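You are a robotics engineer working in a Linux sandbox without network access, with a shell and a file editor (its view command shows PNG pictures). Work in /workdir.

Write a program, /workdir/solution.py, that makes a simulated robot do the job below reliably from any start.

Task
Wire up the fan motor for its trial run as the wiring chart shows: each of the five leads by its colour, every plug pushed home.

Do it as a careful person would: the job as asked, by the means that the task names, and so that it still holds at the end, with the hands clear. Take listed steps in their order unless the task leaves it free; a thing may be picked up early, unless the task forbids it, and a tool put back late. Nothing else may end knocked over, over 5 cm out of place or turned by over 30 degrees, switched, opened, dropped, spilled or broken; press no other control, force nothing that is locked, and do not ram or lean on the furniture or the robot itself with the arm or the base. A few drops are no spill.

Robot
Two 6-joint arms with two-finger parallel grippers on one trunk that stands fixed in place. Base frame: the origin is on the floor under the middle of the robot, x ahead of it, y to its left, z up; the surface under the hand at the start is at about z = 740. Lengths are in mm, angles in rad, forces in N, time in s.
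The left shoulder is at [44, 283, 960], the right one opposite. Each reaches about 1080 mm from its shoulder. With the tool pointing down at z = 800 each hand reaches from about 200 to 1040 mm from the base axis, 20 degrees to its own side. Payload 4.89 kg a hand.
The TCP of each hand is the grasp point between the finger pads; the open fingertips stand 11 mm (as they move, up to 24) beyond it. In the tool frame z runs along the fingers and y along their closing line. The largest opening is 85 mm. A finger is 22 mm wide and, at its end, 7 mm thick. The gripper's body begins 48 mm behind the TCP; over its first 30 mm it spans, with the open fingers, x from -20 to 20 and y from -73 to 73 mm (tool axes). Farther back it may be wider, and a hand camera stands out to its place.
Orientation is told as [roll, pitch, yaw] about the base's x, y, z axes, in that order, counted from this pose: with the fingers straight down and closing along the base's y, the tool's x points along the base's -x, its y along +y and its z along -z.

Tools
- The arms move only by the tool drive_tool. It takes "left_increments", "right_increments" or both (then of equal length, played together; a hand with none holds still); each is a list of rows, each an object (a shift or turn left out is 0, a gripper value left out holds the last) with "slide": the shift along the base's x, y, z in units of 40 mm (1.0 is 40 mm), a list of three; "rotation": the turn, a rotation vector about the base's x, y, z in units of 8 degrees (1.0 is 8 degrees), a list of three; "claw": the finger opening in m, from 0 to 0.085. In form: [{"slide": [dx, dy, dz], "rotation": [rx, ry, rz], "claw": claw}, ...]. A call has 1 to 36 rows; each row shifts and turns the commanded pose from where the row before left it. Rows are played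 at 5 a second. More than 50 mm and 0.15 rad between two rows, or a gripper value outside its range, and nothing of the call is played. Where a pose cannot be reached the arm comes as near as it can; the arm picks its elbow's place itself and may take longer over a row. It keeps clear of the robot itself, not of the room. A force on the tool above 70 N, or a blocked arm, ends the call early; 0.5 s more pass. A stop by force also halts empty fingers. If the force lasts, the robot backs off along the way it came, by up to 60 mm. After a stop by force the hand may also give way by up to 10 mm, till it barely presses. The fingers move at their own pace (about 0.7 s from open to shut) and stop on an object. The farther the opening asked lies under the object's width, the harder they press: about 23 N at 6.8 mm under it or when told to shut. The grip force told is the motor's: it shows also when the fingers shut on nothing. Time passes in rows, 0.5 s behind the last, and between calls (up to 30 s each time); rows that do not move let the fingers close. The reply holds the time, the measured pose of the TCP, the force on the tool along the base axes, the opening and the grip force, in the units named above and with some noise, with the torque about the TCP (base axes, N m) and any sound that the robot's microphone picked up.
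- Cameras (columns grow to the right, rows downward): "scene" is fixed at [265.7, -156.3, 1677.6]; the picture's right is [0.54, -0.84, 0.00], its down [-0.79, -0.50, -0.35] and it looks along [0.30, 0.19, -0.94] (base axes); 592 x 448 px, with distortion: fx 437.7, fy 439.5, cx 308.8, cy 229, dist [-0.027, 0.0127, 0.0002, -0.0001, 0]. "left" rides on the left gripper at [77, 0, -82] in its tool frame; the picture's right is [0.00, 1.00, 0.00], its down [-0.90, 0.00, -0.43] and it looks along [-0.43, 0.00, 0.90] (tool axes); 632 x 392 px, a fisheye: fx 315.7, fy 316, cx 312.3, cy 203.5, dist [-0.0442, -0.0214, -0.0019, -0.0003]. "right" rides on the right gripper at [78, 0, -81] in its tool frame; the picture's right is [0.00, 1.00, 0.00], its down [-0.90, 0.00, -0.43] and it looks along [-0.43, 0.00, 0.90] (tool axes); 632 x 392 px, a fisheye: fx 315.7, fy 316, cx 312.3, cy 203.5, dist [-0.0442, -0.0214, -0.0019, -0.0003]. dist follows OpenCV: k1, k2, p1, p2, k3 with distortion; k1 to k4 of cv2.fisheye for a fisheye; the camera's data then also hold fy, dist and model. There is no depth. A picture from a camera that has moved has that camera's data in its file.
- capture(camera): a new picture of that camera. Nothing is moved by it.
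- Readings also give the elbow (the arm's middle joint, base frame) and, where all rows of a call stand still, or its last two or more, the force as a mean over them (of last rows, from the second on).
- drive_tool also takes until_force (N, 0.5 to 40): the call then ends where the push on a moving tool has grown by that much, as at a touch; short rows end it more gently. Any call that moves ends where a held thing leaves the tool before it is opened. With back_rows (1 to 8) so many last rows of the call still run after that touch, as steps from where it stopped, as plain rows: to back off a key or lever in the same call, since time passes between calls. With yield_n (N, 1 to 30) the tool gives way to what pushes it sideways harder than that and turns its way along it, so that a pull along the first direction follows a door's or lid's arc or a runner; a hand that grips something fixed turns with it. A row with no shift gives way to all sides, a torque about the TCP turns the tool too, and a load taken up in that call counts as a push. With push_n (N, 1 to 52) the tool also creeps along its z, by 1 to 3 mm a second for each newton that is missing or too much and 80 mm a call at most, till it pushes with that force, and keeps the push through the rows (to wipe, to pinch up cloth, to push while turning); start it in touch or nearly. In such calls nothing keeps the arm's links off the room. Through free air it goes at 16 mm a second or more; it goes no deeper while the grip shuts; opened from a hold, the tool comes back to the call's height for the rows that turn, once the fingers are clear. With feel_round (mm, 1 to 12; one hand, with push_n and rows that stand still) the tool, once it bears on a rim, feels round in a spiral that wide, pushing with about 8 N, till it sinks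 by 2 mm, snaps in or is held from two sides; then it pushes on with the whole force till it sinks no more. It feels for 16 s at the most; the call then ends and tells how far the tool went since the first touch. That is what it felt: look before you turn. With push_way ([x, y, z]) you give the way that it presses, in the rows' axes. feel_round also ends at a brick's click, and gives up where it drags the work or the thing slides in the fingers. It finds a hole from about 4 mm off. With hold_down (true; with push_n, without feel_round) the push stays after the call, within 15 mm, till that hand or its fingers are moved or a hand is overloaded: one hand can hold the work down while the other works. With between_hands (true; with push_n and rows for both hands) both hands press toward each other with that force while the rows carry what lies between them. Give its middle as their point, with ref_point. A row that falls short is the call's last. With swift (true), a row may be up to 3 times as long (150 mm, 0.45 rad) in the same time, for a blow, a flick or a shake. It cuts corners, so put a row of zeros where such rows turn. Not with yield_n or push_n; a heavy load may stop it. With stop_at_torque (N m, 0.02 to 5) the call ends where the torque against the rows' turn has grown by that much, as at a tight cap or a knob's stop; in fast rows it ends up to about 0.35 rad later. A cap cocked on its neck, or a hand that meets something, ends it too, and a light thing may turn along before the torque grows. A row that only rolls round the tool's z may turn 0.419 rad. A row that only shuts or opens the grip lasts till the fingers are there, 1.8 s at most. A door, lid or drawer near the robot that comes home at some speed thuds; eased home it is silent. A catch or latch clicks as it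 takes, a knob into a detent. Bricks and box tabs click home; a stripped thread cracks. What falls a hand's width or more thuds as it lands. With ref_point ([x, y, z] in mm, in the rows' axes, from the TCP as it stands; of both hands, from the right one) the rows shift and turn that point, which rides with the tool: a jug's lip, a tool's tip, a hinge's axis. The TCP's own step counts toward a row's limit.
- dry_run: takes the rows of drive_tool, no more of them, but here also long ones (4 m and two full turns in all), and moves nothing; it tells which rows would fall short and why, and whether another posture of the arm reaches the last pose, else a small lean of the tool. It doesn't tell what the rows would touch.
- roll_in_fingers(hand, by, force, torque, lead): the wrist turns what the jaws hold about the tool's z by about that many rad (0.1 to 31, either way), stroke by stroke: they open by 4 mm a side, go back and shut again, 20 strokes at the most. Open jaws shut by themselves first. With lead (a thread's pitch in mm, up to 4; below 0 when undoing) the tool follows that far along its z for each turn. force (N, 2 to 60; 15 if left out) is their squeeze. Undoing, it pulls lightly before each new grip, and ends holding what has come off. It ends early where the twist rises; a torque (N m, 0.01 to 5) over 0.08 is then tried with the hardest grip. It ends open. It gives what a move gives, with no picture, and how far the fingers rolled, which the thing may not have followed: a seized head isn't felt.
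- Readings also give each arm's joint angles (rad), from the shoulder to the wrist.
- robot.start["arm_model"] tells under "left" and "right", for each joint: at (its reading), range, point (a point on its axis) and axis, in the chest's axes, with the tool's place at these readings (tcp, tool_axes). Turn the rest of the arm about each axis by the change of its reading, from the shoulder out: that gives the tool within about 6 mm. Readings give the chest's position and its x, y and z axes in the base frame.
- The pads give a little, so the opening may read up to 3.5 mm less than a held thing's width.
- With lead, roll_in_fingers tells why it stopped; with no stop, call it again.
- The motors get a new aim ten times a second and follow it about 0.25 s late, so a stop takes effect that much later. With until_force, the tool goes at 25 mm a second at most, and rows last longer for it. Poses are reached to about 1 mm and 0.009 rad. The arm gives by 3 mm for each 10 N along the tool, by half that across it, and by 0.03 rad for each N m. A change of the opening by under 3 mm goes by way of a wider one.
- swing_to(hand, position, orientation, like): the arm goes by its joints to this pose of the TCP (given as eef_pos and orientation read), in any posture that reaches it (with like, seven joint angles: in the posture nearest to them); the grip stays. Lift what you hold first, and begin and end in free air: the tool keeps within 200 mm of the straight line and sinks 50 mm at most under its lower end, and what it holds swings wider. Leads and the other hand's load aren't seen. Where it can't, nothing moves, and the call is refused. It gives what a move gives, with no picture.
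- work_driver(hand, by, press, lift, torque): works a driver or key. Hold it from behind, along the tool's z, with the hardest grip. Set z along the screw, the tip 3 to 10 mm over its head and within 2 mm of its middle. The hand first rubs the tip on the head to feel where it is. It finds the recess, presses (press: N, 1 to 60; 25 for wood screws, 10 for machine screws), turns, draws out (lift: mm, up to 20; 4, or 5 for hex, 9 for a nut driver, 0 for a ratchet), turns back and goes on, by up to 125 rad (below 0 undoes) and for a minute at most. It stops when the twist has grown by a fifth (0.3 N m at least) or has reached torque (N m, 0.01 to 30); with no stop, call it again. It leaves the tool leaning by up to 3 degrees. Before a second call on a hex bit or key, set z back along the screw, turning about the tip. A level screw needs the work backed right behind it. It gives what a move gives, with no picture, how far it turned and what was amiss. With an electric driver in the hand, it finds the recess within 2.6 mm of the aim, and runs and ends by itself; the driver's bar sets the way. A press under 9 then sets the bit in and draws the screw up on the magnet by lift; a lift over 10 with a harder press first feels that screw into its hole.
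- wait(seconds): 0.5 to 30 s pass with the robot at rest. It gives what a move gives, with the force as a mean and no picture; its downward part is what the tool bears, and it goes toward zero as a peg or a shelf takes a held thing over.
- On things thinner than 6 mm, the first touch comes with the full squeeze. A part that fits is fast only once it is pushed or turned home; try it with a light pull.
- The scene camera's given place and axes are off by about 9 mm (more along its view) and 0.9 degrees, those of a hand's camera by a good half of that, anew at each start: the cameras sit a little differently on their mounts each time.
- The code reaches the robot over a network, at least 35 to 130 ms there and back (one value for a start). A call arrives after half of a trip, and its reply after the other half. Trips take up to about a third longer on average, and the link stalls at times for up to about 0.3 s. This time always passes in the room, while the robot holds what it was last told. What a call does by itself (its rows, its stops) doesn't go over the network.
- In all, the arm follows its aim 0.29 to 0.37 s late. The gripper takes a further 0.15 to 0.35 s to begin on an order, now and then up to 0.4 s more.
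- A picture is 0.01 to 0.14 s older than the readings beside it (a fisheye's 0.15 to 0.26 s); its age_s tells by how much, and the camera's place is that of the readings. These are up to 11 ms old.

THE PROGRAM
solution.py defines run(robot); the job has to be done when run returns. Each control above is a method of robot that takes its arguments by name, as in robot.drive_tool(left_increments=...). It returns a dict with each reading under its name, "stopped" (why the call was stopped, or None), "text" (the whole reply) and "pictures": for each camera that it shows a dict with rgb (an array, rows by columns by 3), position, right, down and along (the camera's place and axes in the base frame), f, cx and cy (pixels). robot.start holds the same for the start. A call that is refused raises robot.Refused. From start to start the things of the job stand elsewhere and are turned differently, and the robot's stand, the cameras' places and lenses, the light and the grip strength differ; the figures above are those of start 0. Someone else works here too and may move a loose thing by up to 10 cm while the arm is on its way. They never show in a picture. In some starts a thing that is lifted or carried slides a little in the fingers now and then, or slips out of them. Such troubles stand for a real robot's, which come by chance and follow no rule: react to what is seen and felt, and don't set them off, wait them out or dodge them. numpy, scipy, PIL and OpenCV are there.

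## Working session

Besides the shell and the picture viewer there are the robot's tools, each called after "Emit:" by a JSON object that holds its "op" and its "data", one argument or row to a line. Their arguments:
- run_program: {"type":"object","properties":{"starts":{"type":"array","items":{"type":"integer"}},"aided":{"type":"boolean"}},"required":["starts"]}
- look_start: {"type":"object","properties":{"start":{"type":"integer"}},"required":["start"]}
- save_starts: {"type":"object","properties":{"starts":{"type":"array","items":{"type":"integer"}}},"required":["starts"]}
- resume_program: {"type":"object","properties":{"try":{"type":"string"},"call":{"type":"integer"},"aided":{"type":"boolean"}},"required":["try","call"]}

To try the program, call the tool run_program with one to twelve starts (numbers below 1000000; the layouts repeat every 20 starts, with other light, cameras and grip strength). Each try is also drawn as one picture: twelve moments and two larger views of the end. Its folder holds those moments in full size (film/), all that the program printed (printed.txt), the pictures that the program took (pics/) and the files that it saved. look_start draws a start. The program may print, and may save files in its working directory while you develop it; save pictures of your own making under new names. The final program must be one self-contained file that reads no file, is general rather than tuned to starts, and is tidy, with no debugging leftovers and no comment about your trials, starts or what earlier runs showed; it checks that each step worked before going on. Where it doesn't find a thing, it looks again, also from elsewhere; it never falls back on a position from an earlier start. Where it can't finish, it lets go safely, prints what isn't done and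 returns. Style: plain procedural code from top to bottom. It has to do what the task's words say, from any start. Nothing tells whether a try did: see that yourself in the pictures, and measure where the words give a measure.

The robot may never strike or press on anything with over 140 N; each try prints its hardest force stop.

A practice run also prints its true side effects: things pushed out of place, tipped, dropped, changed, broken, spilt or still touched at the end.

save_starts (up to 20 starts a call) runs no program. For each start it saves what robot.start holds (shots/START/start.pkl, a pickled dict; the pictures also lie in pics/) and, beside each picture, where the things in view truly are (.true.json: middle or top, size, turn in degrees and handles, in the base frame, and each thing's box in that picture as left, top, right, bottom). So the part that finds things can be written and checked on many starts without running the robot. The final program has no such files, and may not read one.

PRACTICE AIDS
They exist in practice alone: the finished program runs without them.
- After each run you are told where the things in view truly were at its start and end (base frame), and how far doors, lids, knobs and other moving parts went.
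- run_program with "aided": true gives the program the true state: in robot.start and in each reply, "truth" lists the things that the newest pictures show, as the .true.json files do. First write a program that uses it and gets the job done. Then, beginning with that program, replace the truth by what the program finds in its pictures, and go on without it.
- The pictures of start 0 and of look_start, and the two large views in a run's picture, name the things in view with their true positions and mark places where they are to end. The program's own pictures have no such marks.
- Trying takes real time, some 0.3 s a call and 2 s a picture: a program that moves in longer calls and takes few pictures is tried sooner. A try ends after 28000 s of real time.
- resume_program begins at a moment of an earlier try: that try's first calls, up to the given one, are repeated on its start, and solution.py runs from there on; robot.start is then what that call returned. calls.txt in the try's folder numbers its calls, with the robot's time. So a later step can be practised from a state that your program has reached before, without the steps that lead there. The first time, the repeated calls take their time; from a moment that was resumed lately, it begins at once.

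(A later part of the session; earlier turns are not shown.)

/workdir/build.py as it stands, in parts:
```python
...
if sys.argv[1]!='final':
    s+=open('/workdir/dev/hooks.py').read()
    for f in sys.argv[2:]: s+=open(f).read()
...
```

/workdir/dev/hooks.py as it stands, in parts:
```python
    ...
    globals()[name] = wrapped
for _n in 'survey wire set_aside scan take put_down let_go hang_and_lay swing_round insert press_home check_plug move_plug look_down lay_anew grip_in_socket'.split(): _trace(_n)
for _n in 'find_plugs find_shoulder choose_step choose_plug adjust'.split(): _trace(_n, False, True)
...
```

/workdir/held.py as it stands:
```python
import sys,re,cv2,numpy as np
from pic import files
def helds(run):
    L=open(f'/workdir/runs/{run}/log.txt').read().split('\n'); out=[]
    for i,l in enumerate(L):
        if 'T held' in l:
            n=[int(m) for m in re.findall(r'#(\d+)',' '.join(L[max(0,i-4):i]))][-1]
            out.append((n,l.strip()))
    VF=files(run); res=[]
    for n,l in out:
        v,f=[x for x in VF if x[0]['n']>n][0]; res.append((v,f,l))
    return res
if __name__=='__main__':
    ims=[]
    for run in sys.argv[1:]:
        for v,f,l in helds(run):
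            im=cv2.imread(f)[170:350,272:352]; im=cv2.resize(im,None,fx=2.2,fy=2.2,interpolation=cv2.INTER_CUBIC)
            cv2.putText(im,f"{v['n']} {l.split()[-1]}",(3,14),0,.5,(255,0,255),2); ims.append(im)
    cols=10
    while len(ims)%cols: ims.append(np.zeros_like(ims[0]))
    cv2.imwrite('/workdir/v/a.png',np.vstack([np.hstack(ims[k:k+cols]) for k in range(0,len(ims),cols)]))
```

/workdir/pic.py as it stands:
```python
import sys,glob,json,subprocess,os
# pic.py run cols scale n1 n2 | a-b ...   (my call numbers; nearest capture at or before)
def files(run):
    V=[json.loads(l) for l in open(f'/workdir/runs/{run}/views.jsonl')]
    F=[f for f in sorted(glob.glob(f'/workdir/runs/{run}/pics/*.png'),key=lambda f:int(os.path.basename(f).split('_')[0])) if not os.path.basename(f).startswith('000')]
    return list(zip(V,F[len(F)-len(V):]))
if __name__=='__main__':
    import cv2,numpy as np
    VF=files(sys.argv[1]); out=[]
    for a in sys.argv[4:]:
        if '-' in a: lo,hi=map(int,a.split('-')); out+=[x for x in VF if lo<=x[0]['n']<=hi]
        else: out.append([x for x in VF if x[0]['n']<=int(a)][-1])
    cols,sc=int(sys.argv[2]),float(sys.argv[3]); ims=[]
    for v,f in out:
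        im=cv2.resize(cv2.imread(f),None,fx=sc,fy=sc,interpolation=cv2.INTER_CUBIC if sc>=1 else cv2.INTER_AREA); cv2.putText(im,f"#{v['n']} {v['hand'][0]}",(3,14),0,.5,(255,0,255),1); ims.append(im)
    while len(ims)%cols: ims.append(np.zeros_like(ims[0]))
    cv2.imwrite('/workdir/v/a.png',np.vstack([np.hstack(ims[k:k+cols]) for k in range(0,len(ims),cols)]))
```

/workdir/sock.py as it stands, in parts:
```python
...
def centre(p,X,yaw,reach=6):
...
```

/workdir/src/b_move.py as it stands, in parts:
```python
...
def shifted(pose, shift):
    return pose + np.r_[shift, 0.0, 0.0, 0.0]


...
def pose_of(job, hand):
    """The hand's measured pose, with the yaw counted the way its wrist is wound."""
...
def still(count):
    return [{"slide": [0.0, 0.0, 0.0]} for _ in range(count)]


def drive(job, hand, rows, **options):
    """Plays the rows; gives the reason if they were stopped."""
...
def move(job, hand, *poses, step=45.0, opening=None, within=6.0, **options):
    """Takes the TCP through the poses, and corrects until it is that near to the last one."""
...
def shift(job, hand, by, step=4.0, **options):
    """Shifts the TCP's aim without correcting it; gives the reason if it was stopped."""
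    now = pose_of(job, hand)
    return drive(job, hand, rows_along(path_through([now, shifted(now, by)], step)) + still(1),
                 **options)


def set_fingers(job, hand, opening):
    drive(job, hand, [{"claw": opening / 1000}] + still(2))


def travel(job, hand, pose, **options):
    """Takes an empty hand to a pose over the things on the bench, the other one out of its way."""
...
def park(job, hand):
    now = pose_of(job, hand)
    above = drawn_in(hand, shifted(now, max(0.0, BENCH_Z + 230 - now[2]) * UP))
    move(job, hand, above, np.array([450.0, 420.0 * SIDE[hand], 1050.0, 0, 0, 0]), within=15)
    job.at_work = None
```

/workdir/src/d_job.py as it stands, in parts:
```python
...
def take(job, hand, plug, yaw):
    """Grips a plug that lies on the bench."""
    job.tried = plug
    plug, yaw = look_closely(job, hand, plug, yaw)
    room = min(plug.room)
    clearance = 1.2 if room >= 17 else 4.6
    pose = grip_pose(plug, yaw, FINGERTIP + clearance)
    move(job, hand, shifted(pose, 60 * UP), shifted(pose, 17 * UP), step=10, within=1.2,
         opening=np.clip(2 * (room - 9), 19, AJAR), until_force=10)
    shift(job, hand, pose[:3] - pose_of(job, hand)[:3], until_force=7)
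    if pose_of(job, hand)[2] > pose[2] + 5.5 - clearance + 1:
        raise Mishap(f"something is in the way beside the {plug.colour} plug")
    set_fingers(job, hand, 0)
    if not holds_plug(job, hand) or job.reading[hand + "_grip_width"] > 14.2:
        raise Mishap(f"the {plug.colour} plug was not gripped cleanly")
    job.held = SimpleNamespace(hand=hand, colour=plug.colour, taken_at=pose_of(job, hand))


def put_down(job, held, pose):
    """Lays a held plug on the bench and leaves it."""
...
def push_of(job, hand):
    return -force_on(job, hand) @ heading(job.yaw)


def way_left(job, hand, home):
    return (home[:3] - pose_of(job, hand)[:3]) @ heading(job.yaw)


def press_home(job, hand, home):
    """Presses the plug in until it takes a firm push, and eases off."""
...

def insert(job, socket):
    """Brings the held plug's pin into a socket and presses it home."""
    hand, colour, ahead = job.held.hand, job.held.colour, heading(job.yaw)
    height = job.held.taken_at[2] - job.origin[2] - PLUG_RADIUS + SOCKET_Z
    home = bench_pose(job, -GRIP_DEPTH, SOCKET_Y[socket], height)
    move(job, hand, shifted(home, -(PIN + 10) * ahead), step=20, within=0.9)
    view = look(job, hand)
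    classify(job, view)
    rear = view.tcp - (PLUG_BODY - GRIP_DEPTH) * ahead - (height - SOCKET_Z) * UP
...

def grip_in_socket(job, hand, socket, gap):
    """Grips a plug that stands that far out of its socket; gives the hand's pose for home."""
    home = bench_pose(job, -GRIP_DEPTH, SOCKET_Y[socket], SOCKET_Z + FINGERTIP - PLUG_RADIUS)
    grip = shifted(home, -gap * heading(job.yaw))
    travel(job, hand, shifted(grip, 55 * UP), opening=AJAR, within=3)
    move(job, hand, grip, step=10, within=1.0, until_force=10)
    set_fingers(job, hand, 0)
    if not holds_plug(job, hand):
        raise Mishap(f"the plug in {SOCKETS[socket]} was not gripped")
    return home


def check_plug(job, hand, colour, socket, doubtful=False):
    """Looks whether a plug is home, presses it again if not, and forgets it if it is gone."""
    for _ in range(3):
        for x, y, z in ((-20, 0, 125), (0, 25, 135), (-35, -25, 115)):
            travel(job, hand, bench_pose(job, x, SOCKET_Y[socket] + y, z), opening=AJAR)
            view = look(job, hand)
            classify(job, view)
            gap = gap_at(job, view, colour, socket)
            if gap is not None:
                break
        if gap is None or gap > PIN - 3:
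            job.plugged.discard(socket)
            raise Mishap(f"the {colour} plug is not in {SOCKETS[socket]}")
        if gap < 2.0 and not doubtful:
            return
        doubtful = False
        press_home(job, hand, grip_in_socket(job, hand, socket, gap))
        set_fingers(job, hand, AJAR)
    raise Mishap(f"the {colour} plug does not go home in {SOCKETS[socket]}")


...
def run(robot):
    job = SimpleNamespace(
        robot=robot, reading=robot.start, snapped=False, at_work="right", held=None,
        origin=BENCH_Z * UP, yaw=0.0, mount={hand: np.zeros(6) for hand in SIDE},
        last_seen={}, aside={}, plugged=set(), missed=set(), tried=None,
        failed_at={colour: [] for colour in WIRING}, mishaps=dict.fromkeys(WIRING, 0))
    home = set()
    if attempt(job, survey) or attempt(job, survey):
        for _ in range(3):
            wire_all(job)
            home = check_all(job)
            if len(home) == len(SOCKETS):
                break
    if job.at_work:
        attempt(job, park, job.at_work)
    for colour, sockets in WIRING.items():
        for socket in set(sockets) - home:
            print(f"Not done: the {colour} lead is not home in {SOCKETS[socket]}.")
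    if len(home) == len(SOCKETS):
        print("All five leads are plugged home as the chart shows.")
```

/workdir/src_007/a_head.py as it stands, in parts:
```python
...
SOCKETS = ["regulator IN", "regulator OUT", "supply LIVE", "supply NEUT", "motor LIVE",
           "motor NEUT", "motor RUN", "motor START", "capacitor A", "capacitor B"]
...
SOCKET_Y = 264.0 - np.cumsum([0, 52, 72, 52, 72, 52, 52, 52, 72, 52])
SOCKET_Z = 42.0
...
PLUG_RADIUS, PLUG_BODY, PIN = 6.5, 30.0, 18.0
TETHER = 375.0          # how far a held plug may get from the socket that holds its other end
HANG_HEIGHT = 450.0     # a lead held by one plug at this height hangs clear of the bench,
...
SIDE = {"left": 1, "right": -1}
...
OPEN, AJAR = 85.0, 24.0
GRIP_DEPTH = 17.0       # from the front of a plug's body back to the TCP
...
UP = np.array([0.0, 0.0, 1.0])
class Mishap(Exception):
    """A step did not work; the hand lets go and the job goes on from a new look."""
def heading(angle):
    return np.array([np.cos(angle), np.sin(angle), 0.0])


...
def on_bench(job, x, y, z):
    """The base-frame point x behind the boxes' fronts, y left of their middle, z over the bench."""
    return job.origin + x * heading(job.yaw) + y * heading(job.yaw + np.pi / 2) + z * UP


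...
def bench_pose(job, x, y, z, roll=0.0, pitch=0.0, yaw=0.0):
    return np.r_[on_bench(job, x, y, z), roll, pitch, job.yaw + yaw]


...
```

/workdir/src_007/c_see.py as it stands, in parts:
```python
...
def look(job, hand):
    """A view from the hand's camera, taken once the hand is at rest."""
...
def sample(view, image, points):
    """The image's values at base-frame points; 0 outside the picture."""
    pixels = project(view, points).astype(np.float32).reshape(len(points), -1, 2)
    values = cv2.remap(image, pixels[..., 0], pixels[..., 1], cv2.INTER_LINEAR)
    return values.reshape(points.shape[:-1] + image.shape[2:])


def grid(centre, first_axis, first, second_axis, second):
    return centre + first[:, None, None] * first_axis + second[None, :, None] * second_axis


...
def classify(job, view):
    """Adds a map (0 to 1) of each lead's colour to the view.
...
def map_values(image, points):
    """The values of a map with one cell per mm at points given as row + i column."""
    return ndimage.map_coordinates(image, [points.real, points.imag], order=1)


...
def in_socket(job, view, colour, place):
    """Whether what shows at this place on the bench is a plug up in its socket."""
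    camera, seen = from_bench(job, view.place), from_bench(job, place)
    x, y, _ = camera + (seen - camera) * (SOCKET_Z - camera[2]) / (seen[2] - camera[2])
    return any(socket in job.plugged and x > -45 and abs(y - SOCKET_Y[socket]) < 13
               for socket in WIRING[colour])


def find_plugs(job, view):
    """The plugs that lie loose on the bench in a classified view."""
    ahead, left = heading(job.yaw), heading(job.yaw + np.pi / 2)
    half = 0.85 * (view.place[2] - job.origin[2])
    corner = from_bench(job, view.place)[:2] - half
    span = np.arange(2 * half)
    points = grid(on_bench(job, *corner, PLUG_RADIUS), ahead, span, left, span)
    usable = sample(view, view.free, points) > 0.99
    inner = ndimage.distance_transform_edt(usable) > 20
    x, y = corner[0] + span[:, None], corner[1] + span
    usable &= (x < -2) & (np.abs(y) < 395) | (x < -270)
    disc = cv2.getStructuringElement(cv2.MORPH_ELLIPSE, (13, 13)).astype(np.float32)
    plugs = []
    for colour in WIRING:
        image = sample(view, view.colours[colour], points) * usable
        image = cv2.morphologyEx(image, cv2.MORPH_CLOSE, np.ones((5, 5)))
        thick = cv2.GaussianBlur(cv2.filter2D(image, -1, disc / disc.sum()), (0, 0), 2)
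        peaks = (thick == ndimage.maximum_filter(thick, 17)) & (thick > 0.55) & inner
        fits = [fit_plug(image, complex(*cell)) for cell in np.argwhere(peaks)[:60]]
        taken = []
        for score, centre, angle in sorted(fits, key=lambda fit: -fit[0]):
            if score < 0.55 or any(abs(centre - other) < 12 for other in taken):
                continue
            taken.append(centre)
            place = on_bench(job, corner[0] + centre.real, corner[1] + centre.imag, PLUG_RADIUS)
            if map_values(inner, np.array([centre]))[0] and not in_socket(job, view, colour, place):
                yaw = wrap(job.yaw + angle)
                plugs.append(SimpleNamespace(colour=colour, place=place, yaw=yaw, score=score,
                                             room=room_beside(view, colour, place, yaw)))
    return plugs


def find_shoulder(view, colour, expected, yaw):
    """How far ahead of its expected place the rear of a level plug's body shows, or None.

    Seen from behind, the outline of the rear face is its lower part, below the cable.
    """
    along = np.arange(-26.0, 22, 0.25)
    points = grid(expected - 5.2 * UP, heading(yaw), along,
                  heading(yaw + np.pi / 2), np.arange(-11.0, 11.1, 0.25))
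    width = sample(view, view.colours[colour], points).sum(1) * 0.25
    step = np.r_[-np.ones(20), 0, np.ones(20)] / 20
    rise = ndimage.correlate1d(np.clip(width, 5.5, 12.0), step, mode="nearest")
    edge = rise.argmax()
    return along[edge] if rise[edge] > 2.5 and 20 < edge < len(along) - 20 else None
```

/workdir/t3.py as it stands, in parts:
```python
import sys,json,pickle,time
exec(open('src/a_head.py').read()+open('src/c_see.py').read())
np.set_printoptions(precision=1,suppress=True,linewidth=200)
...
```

```bash
cd /workdir && cp -r src src_009 && python3 - <<'E'
import re
def sub(f,a,b):
    s=open(f).read(); assert s.count(a)==1,(a,s.count(a)); open(f,'w').write(s.replace(a,b))
C='src/c_see.py'; D='src/d_job.py'; B='src/b_move.py'
sub(C,"""            if map_values(inner, np.array([centre]))[0] and not in_socket(job, view, colour, place):
""","""            if inner[round(centre.real), round(centre.imag)] and not in_socket(job, view, colour, place):
""")
sub(C,"    inner = ndimage.distance_transform_edt(usable) > 20\n","    inner = ndimage.distance_transform_edt(np.pad(usable, 1))[1:-1, 1:-1] > 20\n")
sub(C,"""    Seen from behind, the outline of the rear face is its lower part, below the cable.
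""","""    Seen from behind, the outline of the rear face is its lower part, below the cable. Only what
    shows on both sides of the axis counts, which leaves out a bight of the cable.
""")
sub(C,"""    width = sample(view, view.colours[colour], points).sum(1) * 0.25
""","""    outline = sample(view, view.colours[colour], points)
    width = np.minimum(outline, outline[:, ::-1]).sum(1) * 0.25
""")
sub(C,"np.clip(width, 5.5, 12.0)","np.clip(width, 5.5, 11.0)")
sub(C,"rise[edge] > 2.5","rise[edge] > 2.0")
sub(B,"np.array([450.0, 420.0 * SIDE[hand], 1050.0, 0, 0, 0])","np.array([400.0, 560.0 * SIDE[hand], 1100.0, 0, 0, 0])")
sub(D,"clearance = 1.2 if room","clearance = 2.2 if room")
sub(D,'"_grip_width"] > 14.2','"_grip_width"] > 14.45')
s=open(D).read()
a=s.index("def insert(job, socket):"); b=s.index("def grip_in_socket")
s=s[:a]+'''def push_in(job, socket):
    """Brings the held plug's pin into a socket and presses it home; gives whether it is fast."""
    hand, ahead = job.held.hand, heading(job.yaw)
    height = job.held.taken_at[2] - job.origin[2] - PLUG_RADIUS + SOCKET_Z
    home = bench_pose(job, -GRIP_DEPTH, SOCKET_Y[socket], height)
    move(job, hand, shifted(home, -(PIN + 10) * ahead), step=20, within=0.9)
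    view = look(job, hand)
    classify(job, view)
    rear = view.tcp - (PLUG_BODY - GRIP_DEPTH) * ahead - (height - SOCKET_Z) * UP
    slip = find_shoulder(view, job.held.colour, rear, job.yaw)
    if slip is None or not -3.0 < slip < 6.0:
        return False
    job.snapped = False
    shift(job, hand, home[:3] - 6 * ahead - pose_of(job, hand)[:3], step=3, until_force=13)
    if way_left(job, hand, home) > PIN - 6:
        drive(job, hand, still(3), push_n=12, push_way=ahead.tolist(), feel_round=6)
    if way_left(job, hand, home) > PIN - 6:
        return False
    press_home(job, hand, home)
    if not job.snapped:
        shift(job, hand, -2 * ahead)
    return job.snapped or push_of(job, hand) < -3


def bare_spot(job, socket):
    """Draws the held plug back from a socket; gives a pose near by that lays it on bare bench."""
    held, y = job.held, SOCKET_Y[socket]
    shift(job, held.hand, -(PIN + 8) * heading(job.yaw))
    move(job, held.hand, bench_pose(job, -115, y, 150), step=20, within=15)
    view = look(job, held.hand)
    classify(job, view)
    others = np.max([image for colour, image in view.colours.items() if colour != held.colour], 0)

    def clutter(spot):
        points = grid(on_bench(job, *spot, 3), heading(job.yaw), np.arange(-35.0, 38),
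                      heading(job.yaw + np.pi / 2), np.arange(-24.0, 25))
        return sample(view, others, points).sum() + 0.3 * np.hypot(spot[0] + 100, 3 * (spot[1] - y))

    spot = min(itertools.product(range(-190, -70, 10), y + np.arange(-40, 41, 10)), key=clutter)
    return bench_pose(job, *spot, held.taken_at[2] - job.origin[2])


def insert(job, socket):
    """Plugs in the held plug. One that sits askew in the fingers is laid down to be taken anew."""
    hand, colour = job.held.hand, job.held.colour
    if not push_in(job, socket):
        put_down(job, job.held, bare_spot(job, socket))
        raise Mishap(f"the {colour} plug did not go into {SOCKETS[socket]}")
    job.held = None
    job.plugged.add(socket)
    set_fingers(job, hand, AJAR)
    check_plug(job, hand, colour, socket, doubtful=not job.snapped)


def gap_at(job, hand, colour, socket):
    """How far a plug stands out of its socket, or None if it shows from nowhere."""
    rear = on_bench(job, -PLUG_BODY, SOCKET_Y[socket], SOCKET_Z)
    gaps = []
    for x, y, z in ((-20, 0, 125), (0, 25, 135), (-35, -25, 115)):
        travel(job, hand, bench_pose(job, x, SOCKET_Y[socket] + y, z), opening=AJAR)
        view = look(job, hand)
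        classify(job, view)
        ahead = find_shoulder(view, colour, rear, job.yaw)
        if ahead is not None and ahead < 4:
            gaps.append(-ahead)
            if gaps[-1] < HOME_GAP:
                break
    return min(gaps, default=None)


'''+s[b:]
a=s.index("        for x, y, z in ((-20, 0, 125), (0, 25, 135), (-35, -25, 115)):\n            travel"); b=s.index("        if gap is None or gap > PIN - 3")
s=s[:a]+"        gap = gap_at(job, hand, colour, socket)\n"+s[b:]
s=s.replace("if gap < 2.0 and not doubtful","if gap < HOME_GAP and not doubtful").replace(" missed=set(),","")
open(D,'w').write(s)
sub('src/a_head.py',"TETHER = 375.0 ","HOME_GAP = 2.0          # the most by which a plug that is home seems to stand out\nTETHER = 375.0 ")
sub('dev/hooks.py',"insert press_home","insert bare_spot press_home")
E
python3 build.py dev && python3 ev.py 009_start17 009_start8 2>&1 | tail -12; grep -n "missed" src/*
```

```text
1099 lines
1 yellow 13 score [95. 98. 99.] along 0.5+-0.6 across 0.3+-0.5 yaw90 1.0 room [30. 30. 30.]
1 black 6 score [93. 94. 96.] along 0.6+-0.4 across 0.3+-0.5 yaw90 1.2 room [30. 30. 30.]
1 blue 14 score [93. 94. 99.] along 0.2+-0.3 across 0.3+-0.6 yaw90 1.1 room [30. 30. 30.]
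1 white 15 score [72. 87. 97.] along 0.2+-1.3 across 0.5+-0.8 yaw90 2.7 room [30. 30. 30.]
2
 missed
 ('009_start17', 385, 'YAW', 'white', -180)
 ('009_start8', 128, 'white', [-145.0, 118.0])
2
 false
 (0.56, '009_start8', 184, 'yellow', [-238.0, -378.0])
 (0.56, '009_start8', 128, 'yellow', [-238.0, -378.0])
```

Emit:
{"op": "run_program", "data": {
  "starts": [6,15,16,17,14,19,20,21,22,23,24,25],
  "aided": true
}}

```text
start 6: the program ran to its end; ended at 664 s after 382 calls; force stops 0; side effects: none; picture: runs/015_start6/film.png
truly, at the start (base frame, mm): red lead middle [493.0, 78.0, 744.0]; red plug middle [582.0, 146.0, 746.0], turned -66.0 degrees; red plug middle [602.0, 93.0, 747.0], turned -67.0 degrees; yellow lead middle [542.0, -108.0, 743.0]; yellow plug middle [645.0, -65.0, 746.0], turned -82.0 degrees; yellow plug middle [652.0, -121.0, 746.0], turned -82.0 degrees; black lead middle [467.0, 222.0, 743.0]; black plug middle [558.0, 285.0, 746.0], turned -70.0 degrees; black plug middle [577.0, 232.0, 746.0], turned -70.0 degrees; blue lead middle [510.0, -228.0, 743.0]; blue plug middle [618.0, -199.0, 746.0], turned -89.0 degrees; blue plug middle [618.0, -255.0, 746.0], turned -89.0 degrees; white lead middle [531.0, 18.0, 744.0]; white plug middle [641.0, 33.0, 746.0], turned -96.0 degrees; white plug middle [635.0, -20.0, 746.0], turned -98.0 degrees; short fan blade middle [620.0, 431.0, 748.0], turned 0.0 degrees
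truly, at the end (base frame, mm): red lead middle [610.0, 197.0, 761.0]; red plug middle [709.0, 146.0, 782.0], turned -90.0 degrees; red plug middle [709.0, 270.0, 782.0], turned -90.0 degrees; yellow lead middle [613.0, 123.0, 761.0]; yellow plug middle [709.0, 218.0, 782.0], turned -90.0 degrees; yellow plug middle [709.0, 22.0, 782.0], turned -90.0 degrees; black lead middle [606.0, 34.0, 760.0]; black plug middle [709.0, 94.0, 782.0], turned -90.0 degrees; black plug middle [709.0, -30.0, 782.0], turned -90.0 degrees; blue lead middle [621.0, -137.0, 761.0]; blue plug middle [709.0, -206.0, 782.0], turned -90.0 degrees; blue plug middle [709.0, -82.0, 782.0], turned -90.0 degrees; white lead middle [625.0, -185.0, 761.0]; white plug middle [709.0, -258.0, 782.0], turned -90.0 degrees; white plug middle [709.0, -134.0, 782.0], turned -90.0 degrees; blue bearing middle [505.0, -550.0, 745.0], turned -90.0 degrees
All five leads are plugged home as the chart shows.
sim 664.0 real 1102 calls 382

start 15: the program ran to its end; ended at 664 s after 395 calls; force stops 0; side effects: none; picture: runs/015_start15/film.png
truly, at the start (base frame, mm): red lead middle [599.0, -27.0, 744.0]; red plug middle [672.0, 58.0, 746.0], turned -57.0 degrees; red plug middle [708.0, 2.0, 747.0], turned -60.0 degrees; yellow lead middle [603.0, -151.0, 743.0]; yellow plug middle [713.0, -167.0, 746.0], turned -113.0 degrees; yellow plug middle [691.0, -219.0, 746.0], turned -113.0 degrees; black lead middle [527.0, 149.0, 743.0]; black plug middle [626.0, 200.0, 746.0], turned -77.0 degrees; black plug middle [638.0, 145.0, 746.0], turned -77.0 degrees; blue lead middle [607.0, -261.0, 743.0]; blue plug middle [718.0, -271.0, 746.0], turned -110.0 degrees; blue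 plug middle [699.0, -324.0, 746.0], turned -110.0 degrees; white lead middle [598.0, -42.0, 744.0]; white plug middle [709.0, -48.0, 747.0], turned -108.0 degrees; white plug middle [691.0, -106.0, 746.0], turned -110.0 degrees; wound stator middle [600.0, -545.0, 811.0], turned -90.0 degrees
truly, at the end (base frame, mm): red lead middle [685.0, 92.0, 760.0]; red plug middle [759.0, 46.0, 782.0], turned -90.0 degrees; red plug middle [759.0, 170.0, 782.0], turned -90.0 degrees; yellow lead middle [664.0, 23.0, 760.0]; yellow plug middle [759.0, 118.0, 782.0], turned -90.0 degrees; yellow plug middle [759.0, -78.0, 782.0], turned -90.0 degrees; black lead middle [656.0, -67.0, 760.0]; black plug middle [759.0, -6.0, 782.0], turned -90.0 degrees; black plug middle [759.0, -130.0, 782.0], turned -90.0 degrees; blue lead middle [669.0, -238.0, 762.0]; blue plug middle [759.0, -306.0, 782.0], turned -90.0 degrees; blue plug middle [759.0, -182.0, 782.0], turned -90.0 degrees; white lead middle [680.0, -291.0, 768.0]; white plug middle [759.0, -234.0, 782.0], turned 90.0 degrees; white plug middle [759.0, -358.0, 782.0], turned 90.0 degrees; wound stator middle [600.0, -545.0, 811.0], turned -90.0 degrees
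All five leads are plugged home as the chart shows.
sim 663.7 real 1097 calls 395

start 16: the program ran to its end; ended at 661 s after 387 calls; force stops 0; side effects: none; picture: runs/015_start16/film.png
truly, at the start (base frame, mm): red lead middle [555.0, 111.0, 743.0]; red plug middle [643.0, 179.0, 746.0], turned -67.0 degrees; red plug middle [665.0, 128.0, 746.0], turned -67.0 degrees; yellow lead middle [532.0, -67.0, 743.0]; yellow plug middle [639.0, -97.0, 746.0], turned -120.0 degrees; yellow plug middle [611.0, -145.0, 746.0], turned -120.0 degrees; black lead middle [481.0, 232.0, 743.0]; black plug middle [570.0, 298.0, 746.0], turned -68.0 degrees; black plug middle [591.0, 247.0, 746.0], turned -68.0 degrees; blue lead middle [519.0, -304.0, 743.0]; blue plug middle [616.0, -251.0, 746.0], turned -76.0 degrees; blue plug middle [630.0, -305.0, 746.0], turned -76.0 degrees; white lead middle [517.0, 28.0, 744.0]; white plug middle [626.0, 50.0, 747.0], turned -91.0 degrees; white plug middle [623.0, -6.0, 746.0], turned -94.0 degrees; wound stator middle [550.0, -445.0, 811.0], turned -90.0 degrees
truly, at the end (base frame, mm): red lead middle [607.0, 209.0, 758.0]; red plug middle [709.0, 270.0, 782.0], turned -90.0 degrees; red plug middle [709.0, 146.0, 782.0], turned -90.0 degrees; yellow lead middle [615.0, 112.0, 764.0]; yellow plug middle [709.0, 22.0, 782.0], turned -90.0 degrees; yellow plug middle [709.0, 218.0, 782.0], turned -90.0 degrees; black lead middle [606.0, 32.0, 760.0]; black plug middle [709.0, 94.0, 782.0], turned -90.0 degrees; black plug middle [709.0, -30.0, 782.0], turned -90.0 degrees; blue lead middle [642.0, -128.0, 773.0]; blue plug middle [709.0, -206.0, 782.0], turned -90.0 degrees; blue plug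 middle [709.0, -82.0, 782.0], turned 87.0 degrees; white lead middle [606.0, -197.0, 761.0]; white plug middle [709.0, -134.0, 782.0], turned -90.0 degrees; white plug middle [709.0, -258.0, 782.0], turned -90.0 degrees; blue bearing middle [505.0, -550.0, 745.0], turned -90.0 degrees
Trouble: the blue plug did not go into motor RUN.
All five leads are plugged home as the chart shows.
sim 660.7 real 1082 calls 387

start 17: the program ran to its end; ended at 673 s after 388 calls; force stops 0; side effects: none; picture: runs/015_start17/film.png
truly, at the start (base frame, mm): red lead middle [595.0, 88.0, 743.0]; red plug middle [705.0, 102.0, 746.0], turned -98.0 degrees; red plug middle [697.0, 47.0, 746.0], turned -98.0 degrees; yellow lead middle [569.0, -199.0, 743.0]; yellow plug middle [673.0, -161.0, 746.0], turned -84.0 degrees; yellow plug middle [678.0, -216.0, 746.0], turned -84.0 degrees; black lead middle [478.0, 208.0, 743.0]; black plug middle [589.0, 211.0, 746.0], turned -104.0 degrees; black plug middle [575.0, 156.0, 746.0], turned -104.0 degrees; blue lead middle [569.0, -299.0, 743.0]; blue plug middle [677.0, -276.0, 746.0], turned -92.0 degrees; blue plug middle [675.0, -332.0, 746.0], turned -92.0 degrees; white lead middle [594.0, -84.0, 743.0]; white plug middle [703.0, -61.0, 746.0], turned -93.0 degrees; white plug middle [700.0, -117.0, 746.0], turned -93.0 degrees; wound stator middle [600.0, -495.0, 811.0], turned -90.0 degrees
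truly, at the end (base frame, mm): red lead middle [657.0, 161.0, 759.0]; red plug middle [759.0, 220.0, 782.0], turned -90.0 degrees; red plug middle [759.0, 96.0, 782.0], turned -90.0 degrees; yellow lead middle [662.0, 72.0, 763.0]; yellow plug middle [759.0, 168.0, 782.0], turned -90.0 degrees; yellow plug middle [759.0, -28.0, 782.0], turned -90.0 degrees; black lead middle [656.0, -17.0, 760.0]; black plug middle [759.0, 44.0, 782.0], turned -90.0 degrees; black plug middle [759.0, -80.0, 782.0], turned -90.0 degrees; blue lead middle [667.0, -189.0, 761.0]; blue plug middle [759.0, -256.0, 782.0], turned -90.0 degrees; blue plug middle [759.0, -132.0, 782.0], turned -90.0 degrees; white lead middle [657.0, -250.0, 760.0]; white plug middle [759.0, -184.0, 782.0], turned -90.0 degrees; white plug middle [759.0, -308.0, 782.0], turned -90.0 degrees; wound stator middle [600.0, -495.0, 811.0], turned -90.0 degrees
Trouble: the red plug slipped out of the fingers.
All five leads are plugged home as the chart shows.
sim 673.3 real 1081 calls 388

start 14: the program ran to its end; ended at 685 s after 384 calls; force stops 0; side effects: none; picture: runs/015_start14/film.png
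truly, at the start (base frame, mm): red lead middle [613.0, 175.0, 743.0]; red plug middle [721.0, 198.0, 746.0], turned -93.0 degrees; red plug middle [719.0, 142.0, 746.0], turned -93.0 degrees; yellow lead middle [600.0, -30.0, 743.0]; yellow plug middle [709.0, -14.0, 746.0], turned -96.0 degrees; yellow plug middle [703.0, -69.0, 746.0], turned -96.0 degrees; black lead middle [652.0, 263.0, 743.0]; black plug middle [759.0, 291.0, 746.0], turned -90.0 degrees; black plug middle [759.0, 235.0, 746.0], turned -90.0 degrees; blue lead middle [565.0, -193.0, 743.0]; blue plug middle [667.0, -148.0, 746.0], turned -81.0 degrees; blue plug middle [676.0, -204.0, 746.0], turned -81.0 degrees; white lead middle [610.0, 82.0, 743.0]; white plug middle [720.0, 91.0, 746.0], turned -100.0 degrees; white plug middle [711.0, 36.0, 746.0], turned -100.0 degrees; wound stator middle [650.0, -395.0, 811.0], turned -90.0 degrees
truly, at the end (base frame, mm): red lead middle [707.0, 262.0, 759.0]; red plug middle [809.0, 320.0, 782.0], turned -90.0 degrees; red plug middle [809.0, 196.0, 782.0], turned -90.0 degrees; yellow lead middle [713.0, 173.0, 762.0]; yellow plug middle [809.0, 268.0, 782.0], turned -90.0 degrees; yellow plug middle [809.0, 72.0, 782.0], turned -90.0 degrees; black lead middle [734.0, 71.0, 761.0]; black plug middle [809.0, 20.0, 782.0], turned -90.0 degrees; black plug middle [809.0, 144.0, 782.0], turned -90.0 degrees; blue lead middle [717.0, -89.0, 761.0]; blue plug middle [809.0, -156.0, 782.0], turned -90.0 degrees; blue plug middle [809.0, -32.0, 782.0], turned -90.0 degrees; white lead middle [706.0, -145.0, 760.0]; white plug middle [809.0, -84.0, 782.0], turned -90.0 degrees; white plug middle [809.0, -208.0, 782.0], turned -90.0 degrees; red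 bearing middle [610.0, -565.0, 745.0], turned -90.0 degrees
All five leads are plugged home as the chart shows.
sim 685.4 real 1090 calls 384

start 19: the program ran to its end; ended at 704 s after 412 calls; force stops 0; side effects: none; picture: runs/015_start19/film.png
truly, at the start (base frame, mm): red lead middle [539.0, 113.0, 743.0]; red plug middle [635.0, 169.0, 746.0], turned -75.0 degrees; red plug middle [649.0, 115.0, 746.0], turned -75.0 degrees; yellow lead middle [565.0, -77.0, 743.0]; yellow plug middle [673.0, -51.0, 746.0], turned -91.0 degrees; yellow plug middle [672.0, -107.0, 746.0], turned -91.0 degrees; black lead middle [554.0, 248.0, 743.0]; black plug middle [638.0, 321.0, 746.0], turned -64.0 degrees; black plug middle [663.0, 270.0, 746.0], turned -64.0 degrees; blue lead middle [554.0, -263.0, 743.0]; blue plug middle [665.0, -266.0, 746.0], turned -106.0 degrees; blue plug middle [649.0, -320.0, 746.0], turned -106.0 degrees; white lead middle [545.0, 11.0, 743.0]; white plug middle [644.0, 62.0, 746.0], turned -77.0 degrees; white plug middle [656.0, 7.0, 746.0], turned -77.0 degrees; wound stator middle [550.0, -445.0, 811.0], turned -90.0 degrees
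truly, at the end (base frame, mm): red lead middle [607.0, 210.0, 758.0]; red plug middle [709.0, 270.0, 782.0], turned -90.0 degrees; red plug middle [709.0, 146.0, 782.0], turned -90.0 degrees; yellow lead middle [614.0, 116.0, 764.0]; yellow plug middle [709.0, 22.0, 782.0], turned -90.0 degrees; yellow plug middle [709.0, 218.0, 782.0], turned -90.0 degrees; black lead middle [606.0, 34.0, 760.0]; black plug middle [709.0, 94.0, 782.0], turned -90.0 degrees; black plug middle [709.0, -30.0, 782.0], turned -90.0 degrees; blue lead middle [606.0, -145.0, 760.0]; blue plug middle [709.0, -82.0, 782.0], turned -90.0 degrees; blue plug middle [709.0, -206.0, 782.0], turned -90.0 degrees; white lead middle [606.0, -196.0, 760.0]; white plug middle [709.0, -134.0, 782.0], turned -90.0 degrees; white plug middle [709.0, -258.0, 782.0], turned -90.0 degrees; blue bearing middle [505.0, -550.0, 745.0], turned -90.0 degrees
Trouble: the black plug did not go into supply NEUT.
All five leads are plugged home as the chart shows.
sim 704.0 real 1177 calls 412

start 20: the program ran to its end; ended at 668 s after 387 calls; force stops 0; side effects: none; picture: runs/015_start20/film.png
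truly, at the start (base frame, mm): red lead middle [524.0, 96.0, 744.0]; red plug middle [632.0, 139.0, 746.0], turned -84.0 degrees; red plug middle [625.0, 84.0, 746.0], turned -76.0 degrees; yellow lead middle [512.0, -82.0, 743.0]; yellow plug middle [623.0, -82.0, 746.0], turned -105.0 degrees; yellow plug middle [609.0, -136.0, 746.0], turned -105.0 degrees; black lead middle [502.0, 244.0, 743.0]; black plug middle [603.0, 288.0, 746.0], turned -81.0 degrees; black plug middle [612.0, 233.0, 746.0], turned -81.0 degrees; blue lead middle [481.0, -227.0, 743.0]; blue plug middle [585.0, -189.0, 746.0], turned -84.0 degrees; blue plug middle [590.0, -244.0, 746.0], turned -84.0 degrees; white lead middle [564.0, 15.0, 744.0]; white plug middle [667.0, 50.0, 746.0], turned -86.0 degrees; white plug middle [675.0, -6.0, 746.0], turned -86.0 degrees; wound stator middle [550.0, -445.0, 811.0], turned -90.0 degrees
truly, at the end (base frame, mm): red lead middle [613.0, 185.0, 762.0]; red plug middle [709.0, 146.0, 782.0], turned -90.0 degrees; red plug middle [709.0, 270.0, 782.0], turned -90.0 degrees; yellow lead middle [614.0, 121.0, 763.0]; yellow plug middle [709.0, 22.0, 782.0], turned -90.0 degrees; yellow plug middle [709.0, 218.0, 782.0], turned -90.0 degrees; black lead middle [606.0, 34.0, 760.0]; black plug middle [709.0, 94.0, 782.0], turned -90.0 degrees; black plug middle [709.0, -30.0, 782.0], turned -90.0 degrees; blue lead middle [606.0, -145.0, 760.0]; blue plug middle [709.0, -82.0, 782.0], turned -90.0 degrees; blue plug middle [709.0, -206.0, 782.0], turned -90.0 degrees; white lead middle [613.0, -175.0, 768.0]; white plug middle [709.0, -134.0, 782.0], turned 90.0 degrees; white plug middle [709.0, -258.0, 782.0], turned 90.0 degrees; blue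 bearing middle [505.0, -550.0, 745.0], turned -90.0 degrees
All five leads are plugged home as the chart shows.
sim 668.4 real 1126 calls 387

start 21: the program ran to its end; ended at 1129 s after 662 calls; force stops 0; side effects: none; picture: runs/015_start21/film.png
truly, at the start (base frame, mm): red lead middle [561.0, 168.0, 743.0]; red plug middle [670.0, 187.0, 746.0], turned -95.0 degrees; red plug middle [665.0, 131.0, 746.0], turned -95.0 degrees; yellow lead middle [603.0, -91.0, 747.0]; yellow plug middle [701.0, -41.0, 746.0], turned -74.0 degrees; yellow plug middle [716.0, -95.0, 746.0], turned -74.0 degrees; black lead middle [600.0, 292.0, 743.0]; black plug middle [705.0, 329.0, 746.0], turned -85.0 degrees; black plug middle [710.0, 274.0, 746.0], turned -85.0 degrees; blue lead middle [535.0, -112.0, 743.0]; blue plug middle [642.0, -142.0, 746.0], turned -120.0 degrees; blue plug middle [614.0, -190.0, 746.0], turned -120.0 degrees; white lead middle [604.0, -21.0, 743.0]; white plug middle [683.0, 57.0, 746.0], turned -60.0 degrees; white plug middle [711.0, 8.0, 746.0], turned -60.0 degrees; short fan blade middle [670.0, 481.0, 748.0], turned 0.0 degrees
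truly, at the end (base frame, mm): red lead middle [671.0, 240.0, 760.0]; red plug middle [759.0, 196.0, 782.0], turned -90.0 degrees; red plug middle [759.0, 320.0, 782.0], turned -90.0 degrees; yellow lead middle [662.0, 173.0, 764.0]; yellow plug middle [759.0, 268.0, 782.0], turned -90.0 degrees; yellow plug middle [759.0, 72.0, 782.0], turned -90.0 degrees; black lead middle [656.0, 84.0, 760.0]; black plug middle [759.0, 144.0, 782.0], turned -90.0 degrees; black plug middle [759.0, 20.0, 782.0], turned -90.0 degrees; blue lead middle [656.0, -94.0, 760.0]; blue plug middle [759.0, -32.0, 782.0], turned -90.0 degrees; blue plug middle [759.0, -156.0, 782.0], turned -90.0 degrees; white lead middle [541.0, -176.0, 745.0]; white plug middle [377.0, -164.0, 747.0], turned 91.0 degrees; white plug middle [675.0, -80.0, 748.0], turned -63.0 degrees; red bearing middle [560.0, -565.0, 745.0], turned -90.0 degrees
Trouble: the white plug did not go into capacitor B.
Trouble: the white plug did not go into capacitor B.
Trouble: the white plug did not go into capacitor B.
Trouble: the white plug did not go into motor START.
Trouble: the white plug did not go into motor START.
Trouble: the white plug did not go into capacitor B.
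Trouble: the white plug did not go into capacitor B.
Trouble: the white plug did not go into motor START.
Not done: the white lead is not home in capacitor B.
Not done: the white lead is not home in motor START.
sim 1128.8 real 1777 calls 662

start 22: the program ran to its end; ended at 1121 s after 648 calls; force stops 0; side effects: none; picture: runs/015_start22/film.png
truly, at the start (base frame, mm): red lead middle [557.0, 156.0, 743.0]; red plug middle [668.0, 157.0, 746.0], turned -105.0 degrees; red plug middle [654.0, 102.0, 746.0], turned -105.0 degrees; yellow lead middle [541.0, -116.0, 743.0]; yellow plug middle [638.0, -61.0, 746.0], turned -76.0 degrees; yellow plug middle [652.0, -116.0, 746.0], turned -76.0 degrees; black lead middle [563.0, 275.0, 743.0]; black plug middle [668.0, 312.0, 746.0], turned -86.0 degrees; black plug middle [672.0, 256.0, 746.0], turned -86.0 degrees; blue lead middle [471.0, -272.0, 743.0]; blue plug middle [562.0, -208.0, 746.0], turned -70.0 degrees; blue plug middle [581.0, -261.0, 746.0], turned -70.0 degrees; white lead middle [537.0, 18.0, 743.0]; white plug middle [647.0, 33.0, 746.0], turned -97.0 degrees; white plug middle [640.0, -23.0, 746.0], turned -97.0 degrees; wound stator middle [550.0, -445.0, 811.0], turned -90.0 degrees
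truly, at the end (base frame, mm): red lead middle [607.0, 212.0, 758.0]; red plug middle [709.0, 270.0, 782.0], turned -90.0 degrees; red plug middle [709.0, 146.0, 782.0], turned -90.0 degrees; yellow lead middle [616.0, 111.0, 764.0]; yellow plug middle [709.0, 22.0, 782.0], turned -90.0 degrees; yellow plug middle [709.0, 218.0, 782.0], turned -90.0 degrees; black lead middle [606.0, 34.0, 760.0]; black plug middle [709.0, 94.0, 782.0], turned -90.0 degrees; black plug middle [709.0, -30.0, 782.0], turned -90.0 degrees; blue lead middle [606.0, -145.0, 760.0]; blue plug middle [709.0, -82.0, 782.0], turned -90.0 degrees; blue plug middle [709.0, -206.0, 782.0], turned -90.0 degrees; white lead middle [498.0, -234.0, 745.0]; white plug middle [341.0, -210.0, 747.0], turned 86.0 degrees; white plug middle [619.0, -131.0, 747.0], turned -55.0 degrees; blue bearing middle [505.0, -550.0, 745.0], turned -90.0 degrees
Trouble: the white plug did not go into capacitor B.
Trouble: the white plug did not go into capacitor B.
Trouble: the white plug did not go into capacitor B.
Trouble: the white plug did not go into motor START.
Trouble: the white plug did not go into motor START.
Trouble: the white plug did not go into capacitor B.
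Trouble: the white plug did not go into capacitor B.
Trouble: the white plug did not go into motor START.
Not done: the white lead is not home in capacitor B.
Not done: the white lead is not home in motor START.
sim 1120.8 real 1744 calls 648

start 23: the program ran to its end; ended at 664 s after 369 calls; force stops 0; side effects: none; picture: runs/015_start23/film.png
truly, at the start (base frame, mm): red lead middle [531.0, 143.0, 745.0]; red plug middle [638.0, 172.0, 747.0], turned -87.0 degrees; red plug middle [638.0, 116.0, 746.0], turned -90.0 degrees; yellow lead middle [526.0, -99.0, 743.0]; yellow plug middle [631.0, -64.0, 746.0], turned -87.0 degrees; yellow plug middle [635.0, -120.0, 746.0], turned -87.0 degrees; black lead middle [530.0, 193.0, 743.0]; black plug middle [601.0, 279.0, 746.0], turned -55.0 degrees; black plug middle [634.0, 233.0, 746.0], turned -54.0 degrees; blue lead middle [555.0, -311.0, 743.0]; blue plug middle [657.0, -267.0, 746.0], turned -81.0 degrees; blue plug middle [666.0, -323.0, 746.0], turned -81.0 degrees; white lead middle [537.0, 0.0, 743.0]; white plug middle [636.0, 51.0, 746.0], turned -77.0 degrees; white plug middle [648.0, -3.0, 746.0], turned -77.0 degrees; short fan blade middle [620.0, 431.0, 748.0], turned 0.0 degrees
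truly, at the end (base frame, mm): red lead middle [607.0, 212.0, 759.0]; red plug middle [709.0, 270.0, 782.0], turned -90.0 degrees; red plug middle [709.0, 146.0, 782.0], turned -90.0 degrees; yellow lead middle [613.0, 124.0, 763.0]; yellow plug middle [709.0, 218.0, 782.0], turned -90.0 degrees; yellow plug middle [709.0, 22.0, 782.0], turned -90.0 degrees; black lead middle [606.0, 34.0, 760.0]; black plug middle [709.0, 94.0, 782.0], turned -90.0 degrees; black plug middle [709.0, -30.0, 782.0], turned -90.0 degrees; blue lead middle [617.0, -139.0, 761.0]; blue plug middle [709.0, -206.0, 782.0], turned -90.0 degrees; blue plug middle [709.0, -82.0, 782.0], turned -90.0 degrees; white lead middle [606.0, -197.0, 760.0]; white plug middle [709.0, -134.0, 782.0], turned -90.0 degrees; white plug middle [709.0, -258.0, 782.0], turned -90.0 degrees; blue bearing middle [505.0, -550.0, 745.0], turned -90.0 degrees
All five leads are plugged home as the chart shows.
sim 663.9 real 1051 calls 369

start 24: the program ran to its end; ended at 664 s after 402 calls; force stops 0; side effects: none; picture: runs/015_start24/film.png
truly, at the start (base frame, mm): red lead middle [498.0, 103.0, 743.0]; red plug middle [603.0, 138.0, 746.0], turned -87.0 degrees; red plug middle [606.0, 82.0, 746.0], turned -87.0 degrees; yellow lead middle [511.0, -179.0, 743.0]; yellow plug middle [600.0, -113.0, 746.0], turned -69.0 degrees; yellow plug middle [621.0, -166.0, 746.0], turned -68.0 degrees; black lead middle [501.0, 256.0, 743.0]; black plug middle [611.0, 273.0, 746.0], turned -96.0 degrees; black plug middle [605.0, 218.0, 746.0], turned -96.0 degrees; blue lead middle [536.0, -273.0, 743.0]; blue plug middle [637.0, -228.0, 746.0], turned -80.0 degrees; blue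 plug middle [647.0, -283.0, 746.0], turned -80.0 degrees; white lead middle [497.0, -28.0, 743.0]; white plug middle [588.0, 35.0, 746.0], turned -70.0 degrees; white plug middle [607.0, -18.0, 746.0], turned -70.0 degrees; wound stator middle [550.0, -445.0, 811.0], turned -90.0 degrees
truly, at the end (base frame, mm): red lead middle [607.0, 211.0, 759.0]; red plug middle [709.0, 270.0, 782.0], turned -90.0 degrees; red plug middle [709.0, 146.0, 782.0], turned -90.0 degrees; yellow lead middle [613.0, 123.0, 763.0]; yellow plug middle [709.0, 218.0, 782.0], turned -90.0 degrees; yellow plug middle [709.0, 22.0, 782.0], turned -90.0 degrees; black lead middle [606.0, 34.0, 760.0]; black plug middle [709.0, 94.0, 782.0], turned -90.0 degrees; black plug middle [709.0, -30.0, 782.0], turned -90.0 degrees; blue lead middle [620.0, -137.0, 761.0]; blue plug middle [709.0, -206.0, 782.0], turned -90.0 degrees; blue plug middle [709.0, -82.0, 782.0], turned -90.0 degrees; white lead middle [606.0, -197.0, 760.0]; white plug middle [709.0, -134.0, 782.0], turned -90.0 degrees; white plug middle [709.0, -258.0, 782.0], turned -90.0 degrees; blue bearing middle [505.0, -550.0, 745.0], turned -90.0 degrees
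All five leads are plugged home as the chart shows.
sim 663.8 real 1064 calls 402

start 25: the program ran to its end; ended at 643 s after 390 calls; force stops 0; side effects: none; picture: runs/015_start25/film.png
truly, at the start (base frame, mm): red lead middle [535.0, 114.0, 743.0]; red plug middle [645.0, 128.0, 746.0], turned -98.0 degrees; red plug middle [637.0, 72.0, 746.0], turned -98.0 degrees; yellow lead middle [520.0, -132.0, 743.0]; yellow plug middle [611.0, -68.0, 746.0], turned -70.0 degrees; yellow plug middle [631.0, -120.0, 746.0], turned -70.0 degrees; black lead middle [526.0, 211.0, 743.0]; black plug middle [623.0, 265.0, 746.0], turned -75.0 degrees; black plug middle [637.0, 211.0, 746.0], turned -75.0 degrees; blue lead middle [478.0, -186.0, 744.0]; blue plug middle [588.0, -197.0, 747.0], turned -109.0 degrees; blue plug middle [569.0, -249.0, 746.0], turned -111.0 degrees; white lead middle [533.0, 4.0, 743.0]; white plug middle [639.0, 37.0, 746.0], turned -87.0 degrees; white plug middle [642.0, -19.0, 746.0], turned -87.0 degrees; wound stator middle [550.0, -445.0, 811.0], turned -90.0 degrees
truly, at the end (base frame, mm): red lead middle [607.0, 212.0, 759.0]; red plug middle [709.0, 270.0, 782.0], turned -90.0 degrees; red plug middle [709.0, 146.0, 782.0], turned -90.0 degrees; yellow lead middle [613.0, 123.0, 763.0]; yellow plug middle [709.0, 218.0, 782.0], turned -90.0 degrees; yellow plug middle [709.0, 22.0, 782.0], turned -90.0 degrees; black lead middle [606.0, 34.0, 759.0]; black plug middle [709.0, 94.0, 782.0], turned -90.0 degrees; black plug middle [709.0, -30.0, 782.0], turned -90.0 degrees; blue lead middle [622.0, -136.0, 761.0]; blue plug middle [709.0, -206.0, 782.0], turned -90.0 degrees; blue plug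 middle [709.0, -82.0, 782.0], turned -90.0 degrees; white lead middle [606.0, -197.0, 760.0]; white plug middle [709.0, -134.0, 782.0], turned -90.0 degrees; white plug middle [709.0, -258.0, 782.0], turned -90.0 degrees; blue bearing middle [505.0, -550.0, 745.0], turned -90.0 degrees
All five leads are plugged home as the chart shows.
sim 643.2 real 1047 calls 390
```

```bash
cd /workdir; for r in 21 22; do grep -A1 "T held" runs/015_start$r/log.txt | grep -v "^--" | sed 's/^ *//' | paste - - ; done; python3 held.py 015_start21 015_start22
```

```text
T held [  6.7  -0.1 -18.7] -90.0 96	= find_shoulder 4.00
T held [  6.7  -0.1 -19.3] -91.0 90	= find_shoulder 3.00
T held [  6.7  -0.5 -17.4] -90.0 90	= find_shoulder 2.75
T held [  5.8  -0.3 -18.9] -90.0 90	= find_shoulder 0.75
T held [  4.7  -0.1 -18.7] -90.0 90	= find_shoulder 0.00
T held [  7.3  -0.3 -17.6] -90.0 94	= find_shoulder 2.75
T held [  7.3   0.3 -21.6] -90.0 92	= find_shoulder 1.75
T held [  4.1   0.  -18.7] -90.0 93	= find_shoulder -0.75
T held [  3.7   0.2 -18.3] -89.0 89	= find_shoulder None
T held [  3.   -0.2 -17.7] -89.0 89	> put_down  [ 670.2 -207.1  765.2    0.     0.     0. ] #346 t=602.0
T held [  4.4   0.  -16. ] -97.0 97	= find_shoulder None
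T held [  4.2   0.1 -15.9] -97.0 97	> put_down  [ 670.2 -207.1  765.7    0.     0.     0. ] #372 t=648.8
T held [  4.4   0.5 -19.5] -90.0 93	= find_shoulder None
T held [  4.7   0.3 -19. ] -90.0 93	> put_down  [ 670.2 -207.1  765.9    0.     0.     0. ] #403 t=705.6
T held [  6.2   0.3 -18.5] -87.0 87	= find_shoulder None
T held [  5.7   0.2 -18. ] -87.0 87	> put_down  [670.2 -83.1 765.5   0.    0.    0. ] #435 t=768.2
T held [  5.6   0.4 -20.8] -90.0 90	= find_shoulder None
T held [  6.3  -0.5 -20.3] -90.0 90	> put_down  [670.2 -83.1 767.3   0.    0.    0. ] #469 t=837.0
T held [  6.1  -0.2 -17.2] -88.0 83	= find_shoulder 6.25
T held [  5.6   0.2 -17.4] -88.0 83	> put_down  [ 670.2 -207.1  765.3    0.     0.     0. ] #502 t=899.9
T held [  3.7  -0.3 -20.1] -91.0 89	= find_shoulder None
T held [  3.6   0.3 -19.4] -92.0 88	> put_down  [ 670.2 -207.1  765.8    0.     0.     0. ] #533 t=956.6
T held [  6.2   0.6 -16.6] -90.0 79	= find_shoulder None
T held [  5.6  -0.2 -17.2] -90.0 80	> put_down  [670.2 -83.1 765.1   0.    0.    0. ] #569 t=1022.9
T held [  6.4  -0.5 -20.5] -90.0 91	= find_shoulder 0.50
T held [  4.8   0.2 -20.3] -90.0 90	= find_shoulder -0.75
T held [  6.6  -0.4 -18.5] -90.0 90	= find_shoulder None
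T held [  6.7  -0.2 -19.1] -90.0 90	> put_down  [ 590.  -258.   765.2    0.     0.     0. ] #162 t=283.3
T held [  6.    0.4 -18.1] -90.0 87	= find_shoulder None
T held [  6.    0.2 -18.5] -90.0 87	> put_down  [ 590.  -258.   765.3    0.     0.     0. ] #194 t=339.2
T held [  5.7  -0.3 -19. ] -90.0 90	= find_shoulder 2.50
T held [  4.8   0.4 -19. ] -90.0 90	= find_shoulder 2.75
T held [  6.   -0.2 -19.3] -90.0 89	= find_shoulder 1.75
T held [  5.1   0.3 -20.1] -90.0 90	= find_shoulder 0.25
T held [  4.3  -0.3 -20.8] -89.0 87	= find_shoulder 0.00
T held [  4.6  -0.2 -20.4] -90.0 90	= find_shoulder -0.50
T held [  3.7   0.3 -19.6] -90.0 90	= find_shoulder None
T held [  4.1  -0.1 -20. ] -90.0 90	> put_down  [ 590.  -258.   766.2    0.     0.     0. ] #398 t=705.1
T held [  4.5  -0.4 -18. ] -89.0 89	= find_shoulder None
T held [  4.7  -0.6 -17.6] -89.0 89	> put_down  [ 619.9 -134.   765.3    0.     0.     0. ] #432 t=771.5
T held [  4.8   0.  -18.3] -90.0 90	= find_shoulder None
T held [  4.7   0.2 -18.4] -90.0 90	> put_down  [ 619.9 -134.   765.4    0.     0.     0. ] #467 t=841.6
T held [  5.1   0.  -18.6] -90.0 89	= find_shoulder None
T held [  5.2  -0.2 -19.2] -90.0 89	> put_down  [ 580. -248.  766.    0.    0.    0.] #500 t=904.5
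T held [  2.5  -0.2 -18.1] -91.0 88	= find_shoulder None
T held [  2.5   0.4 -18.3] -92.0 88	> put_down  [ 590.  -258.   765.8    0.     0.     0. ] #532 t=961.4
T held [  4.    0.1 -19. ] -90.0 82	= find_shoulder None
T held [  4.4   0.7 -18.8] -90.0 82	> put_down  [ 619.9 -134.   767.4    0.     0.     0. ] #567 t=1027.5
```

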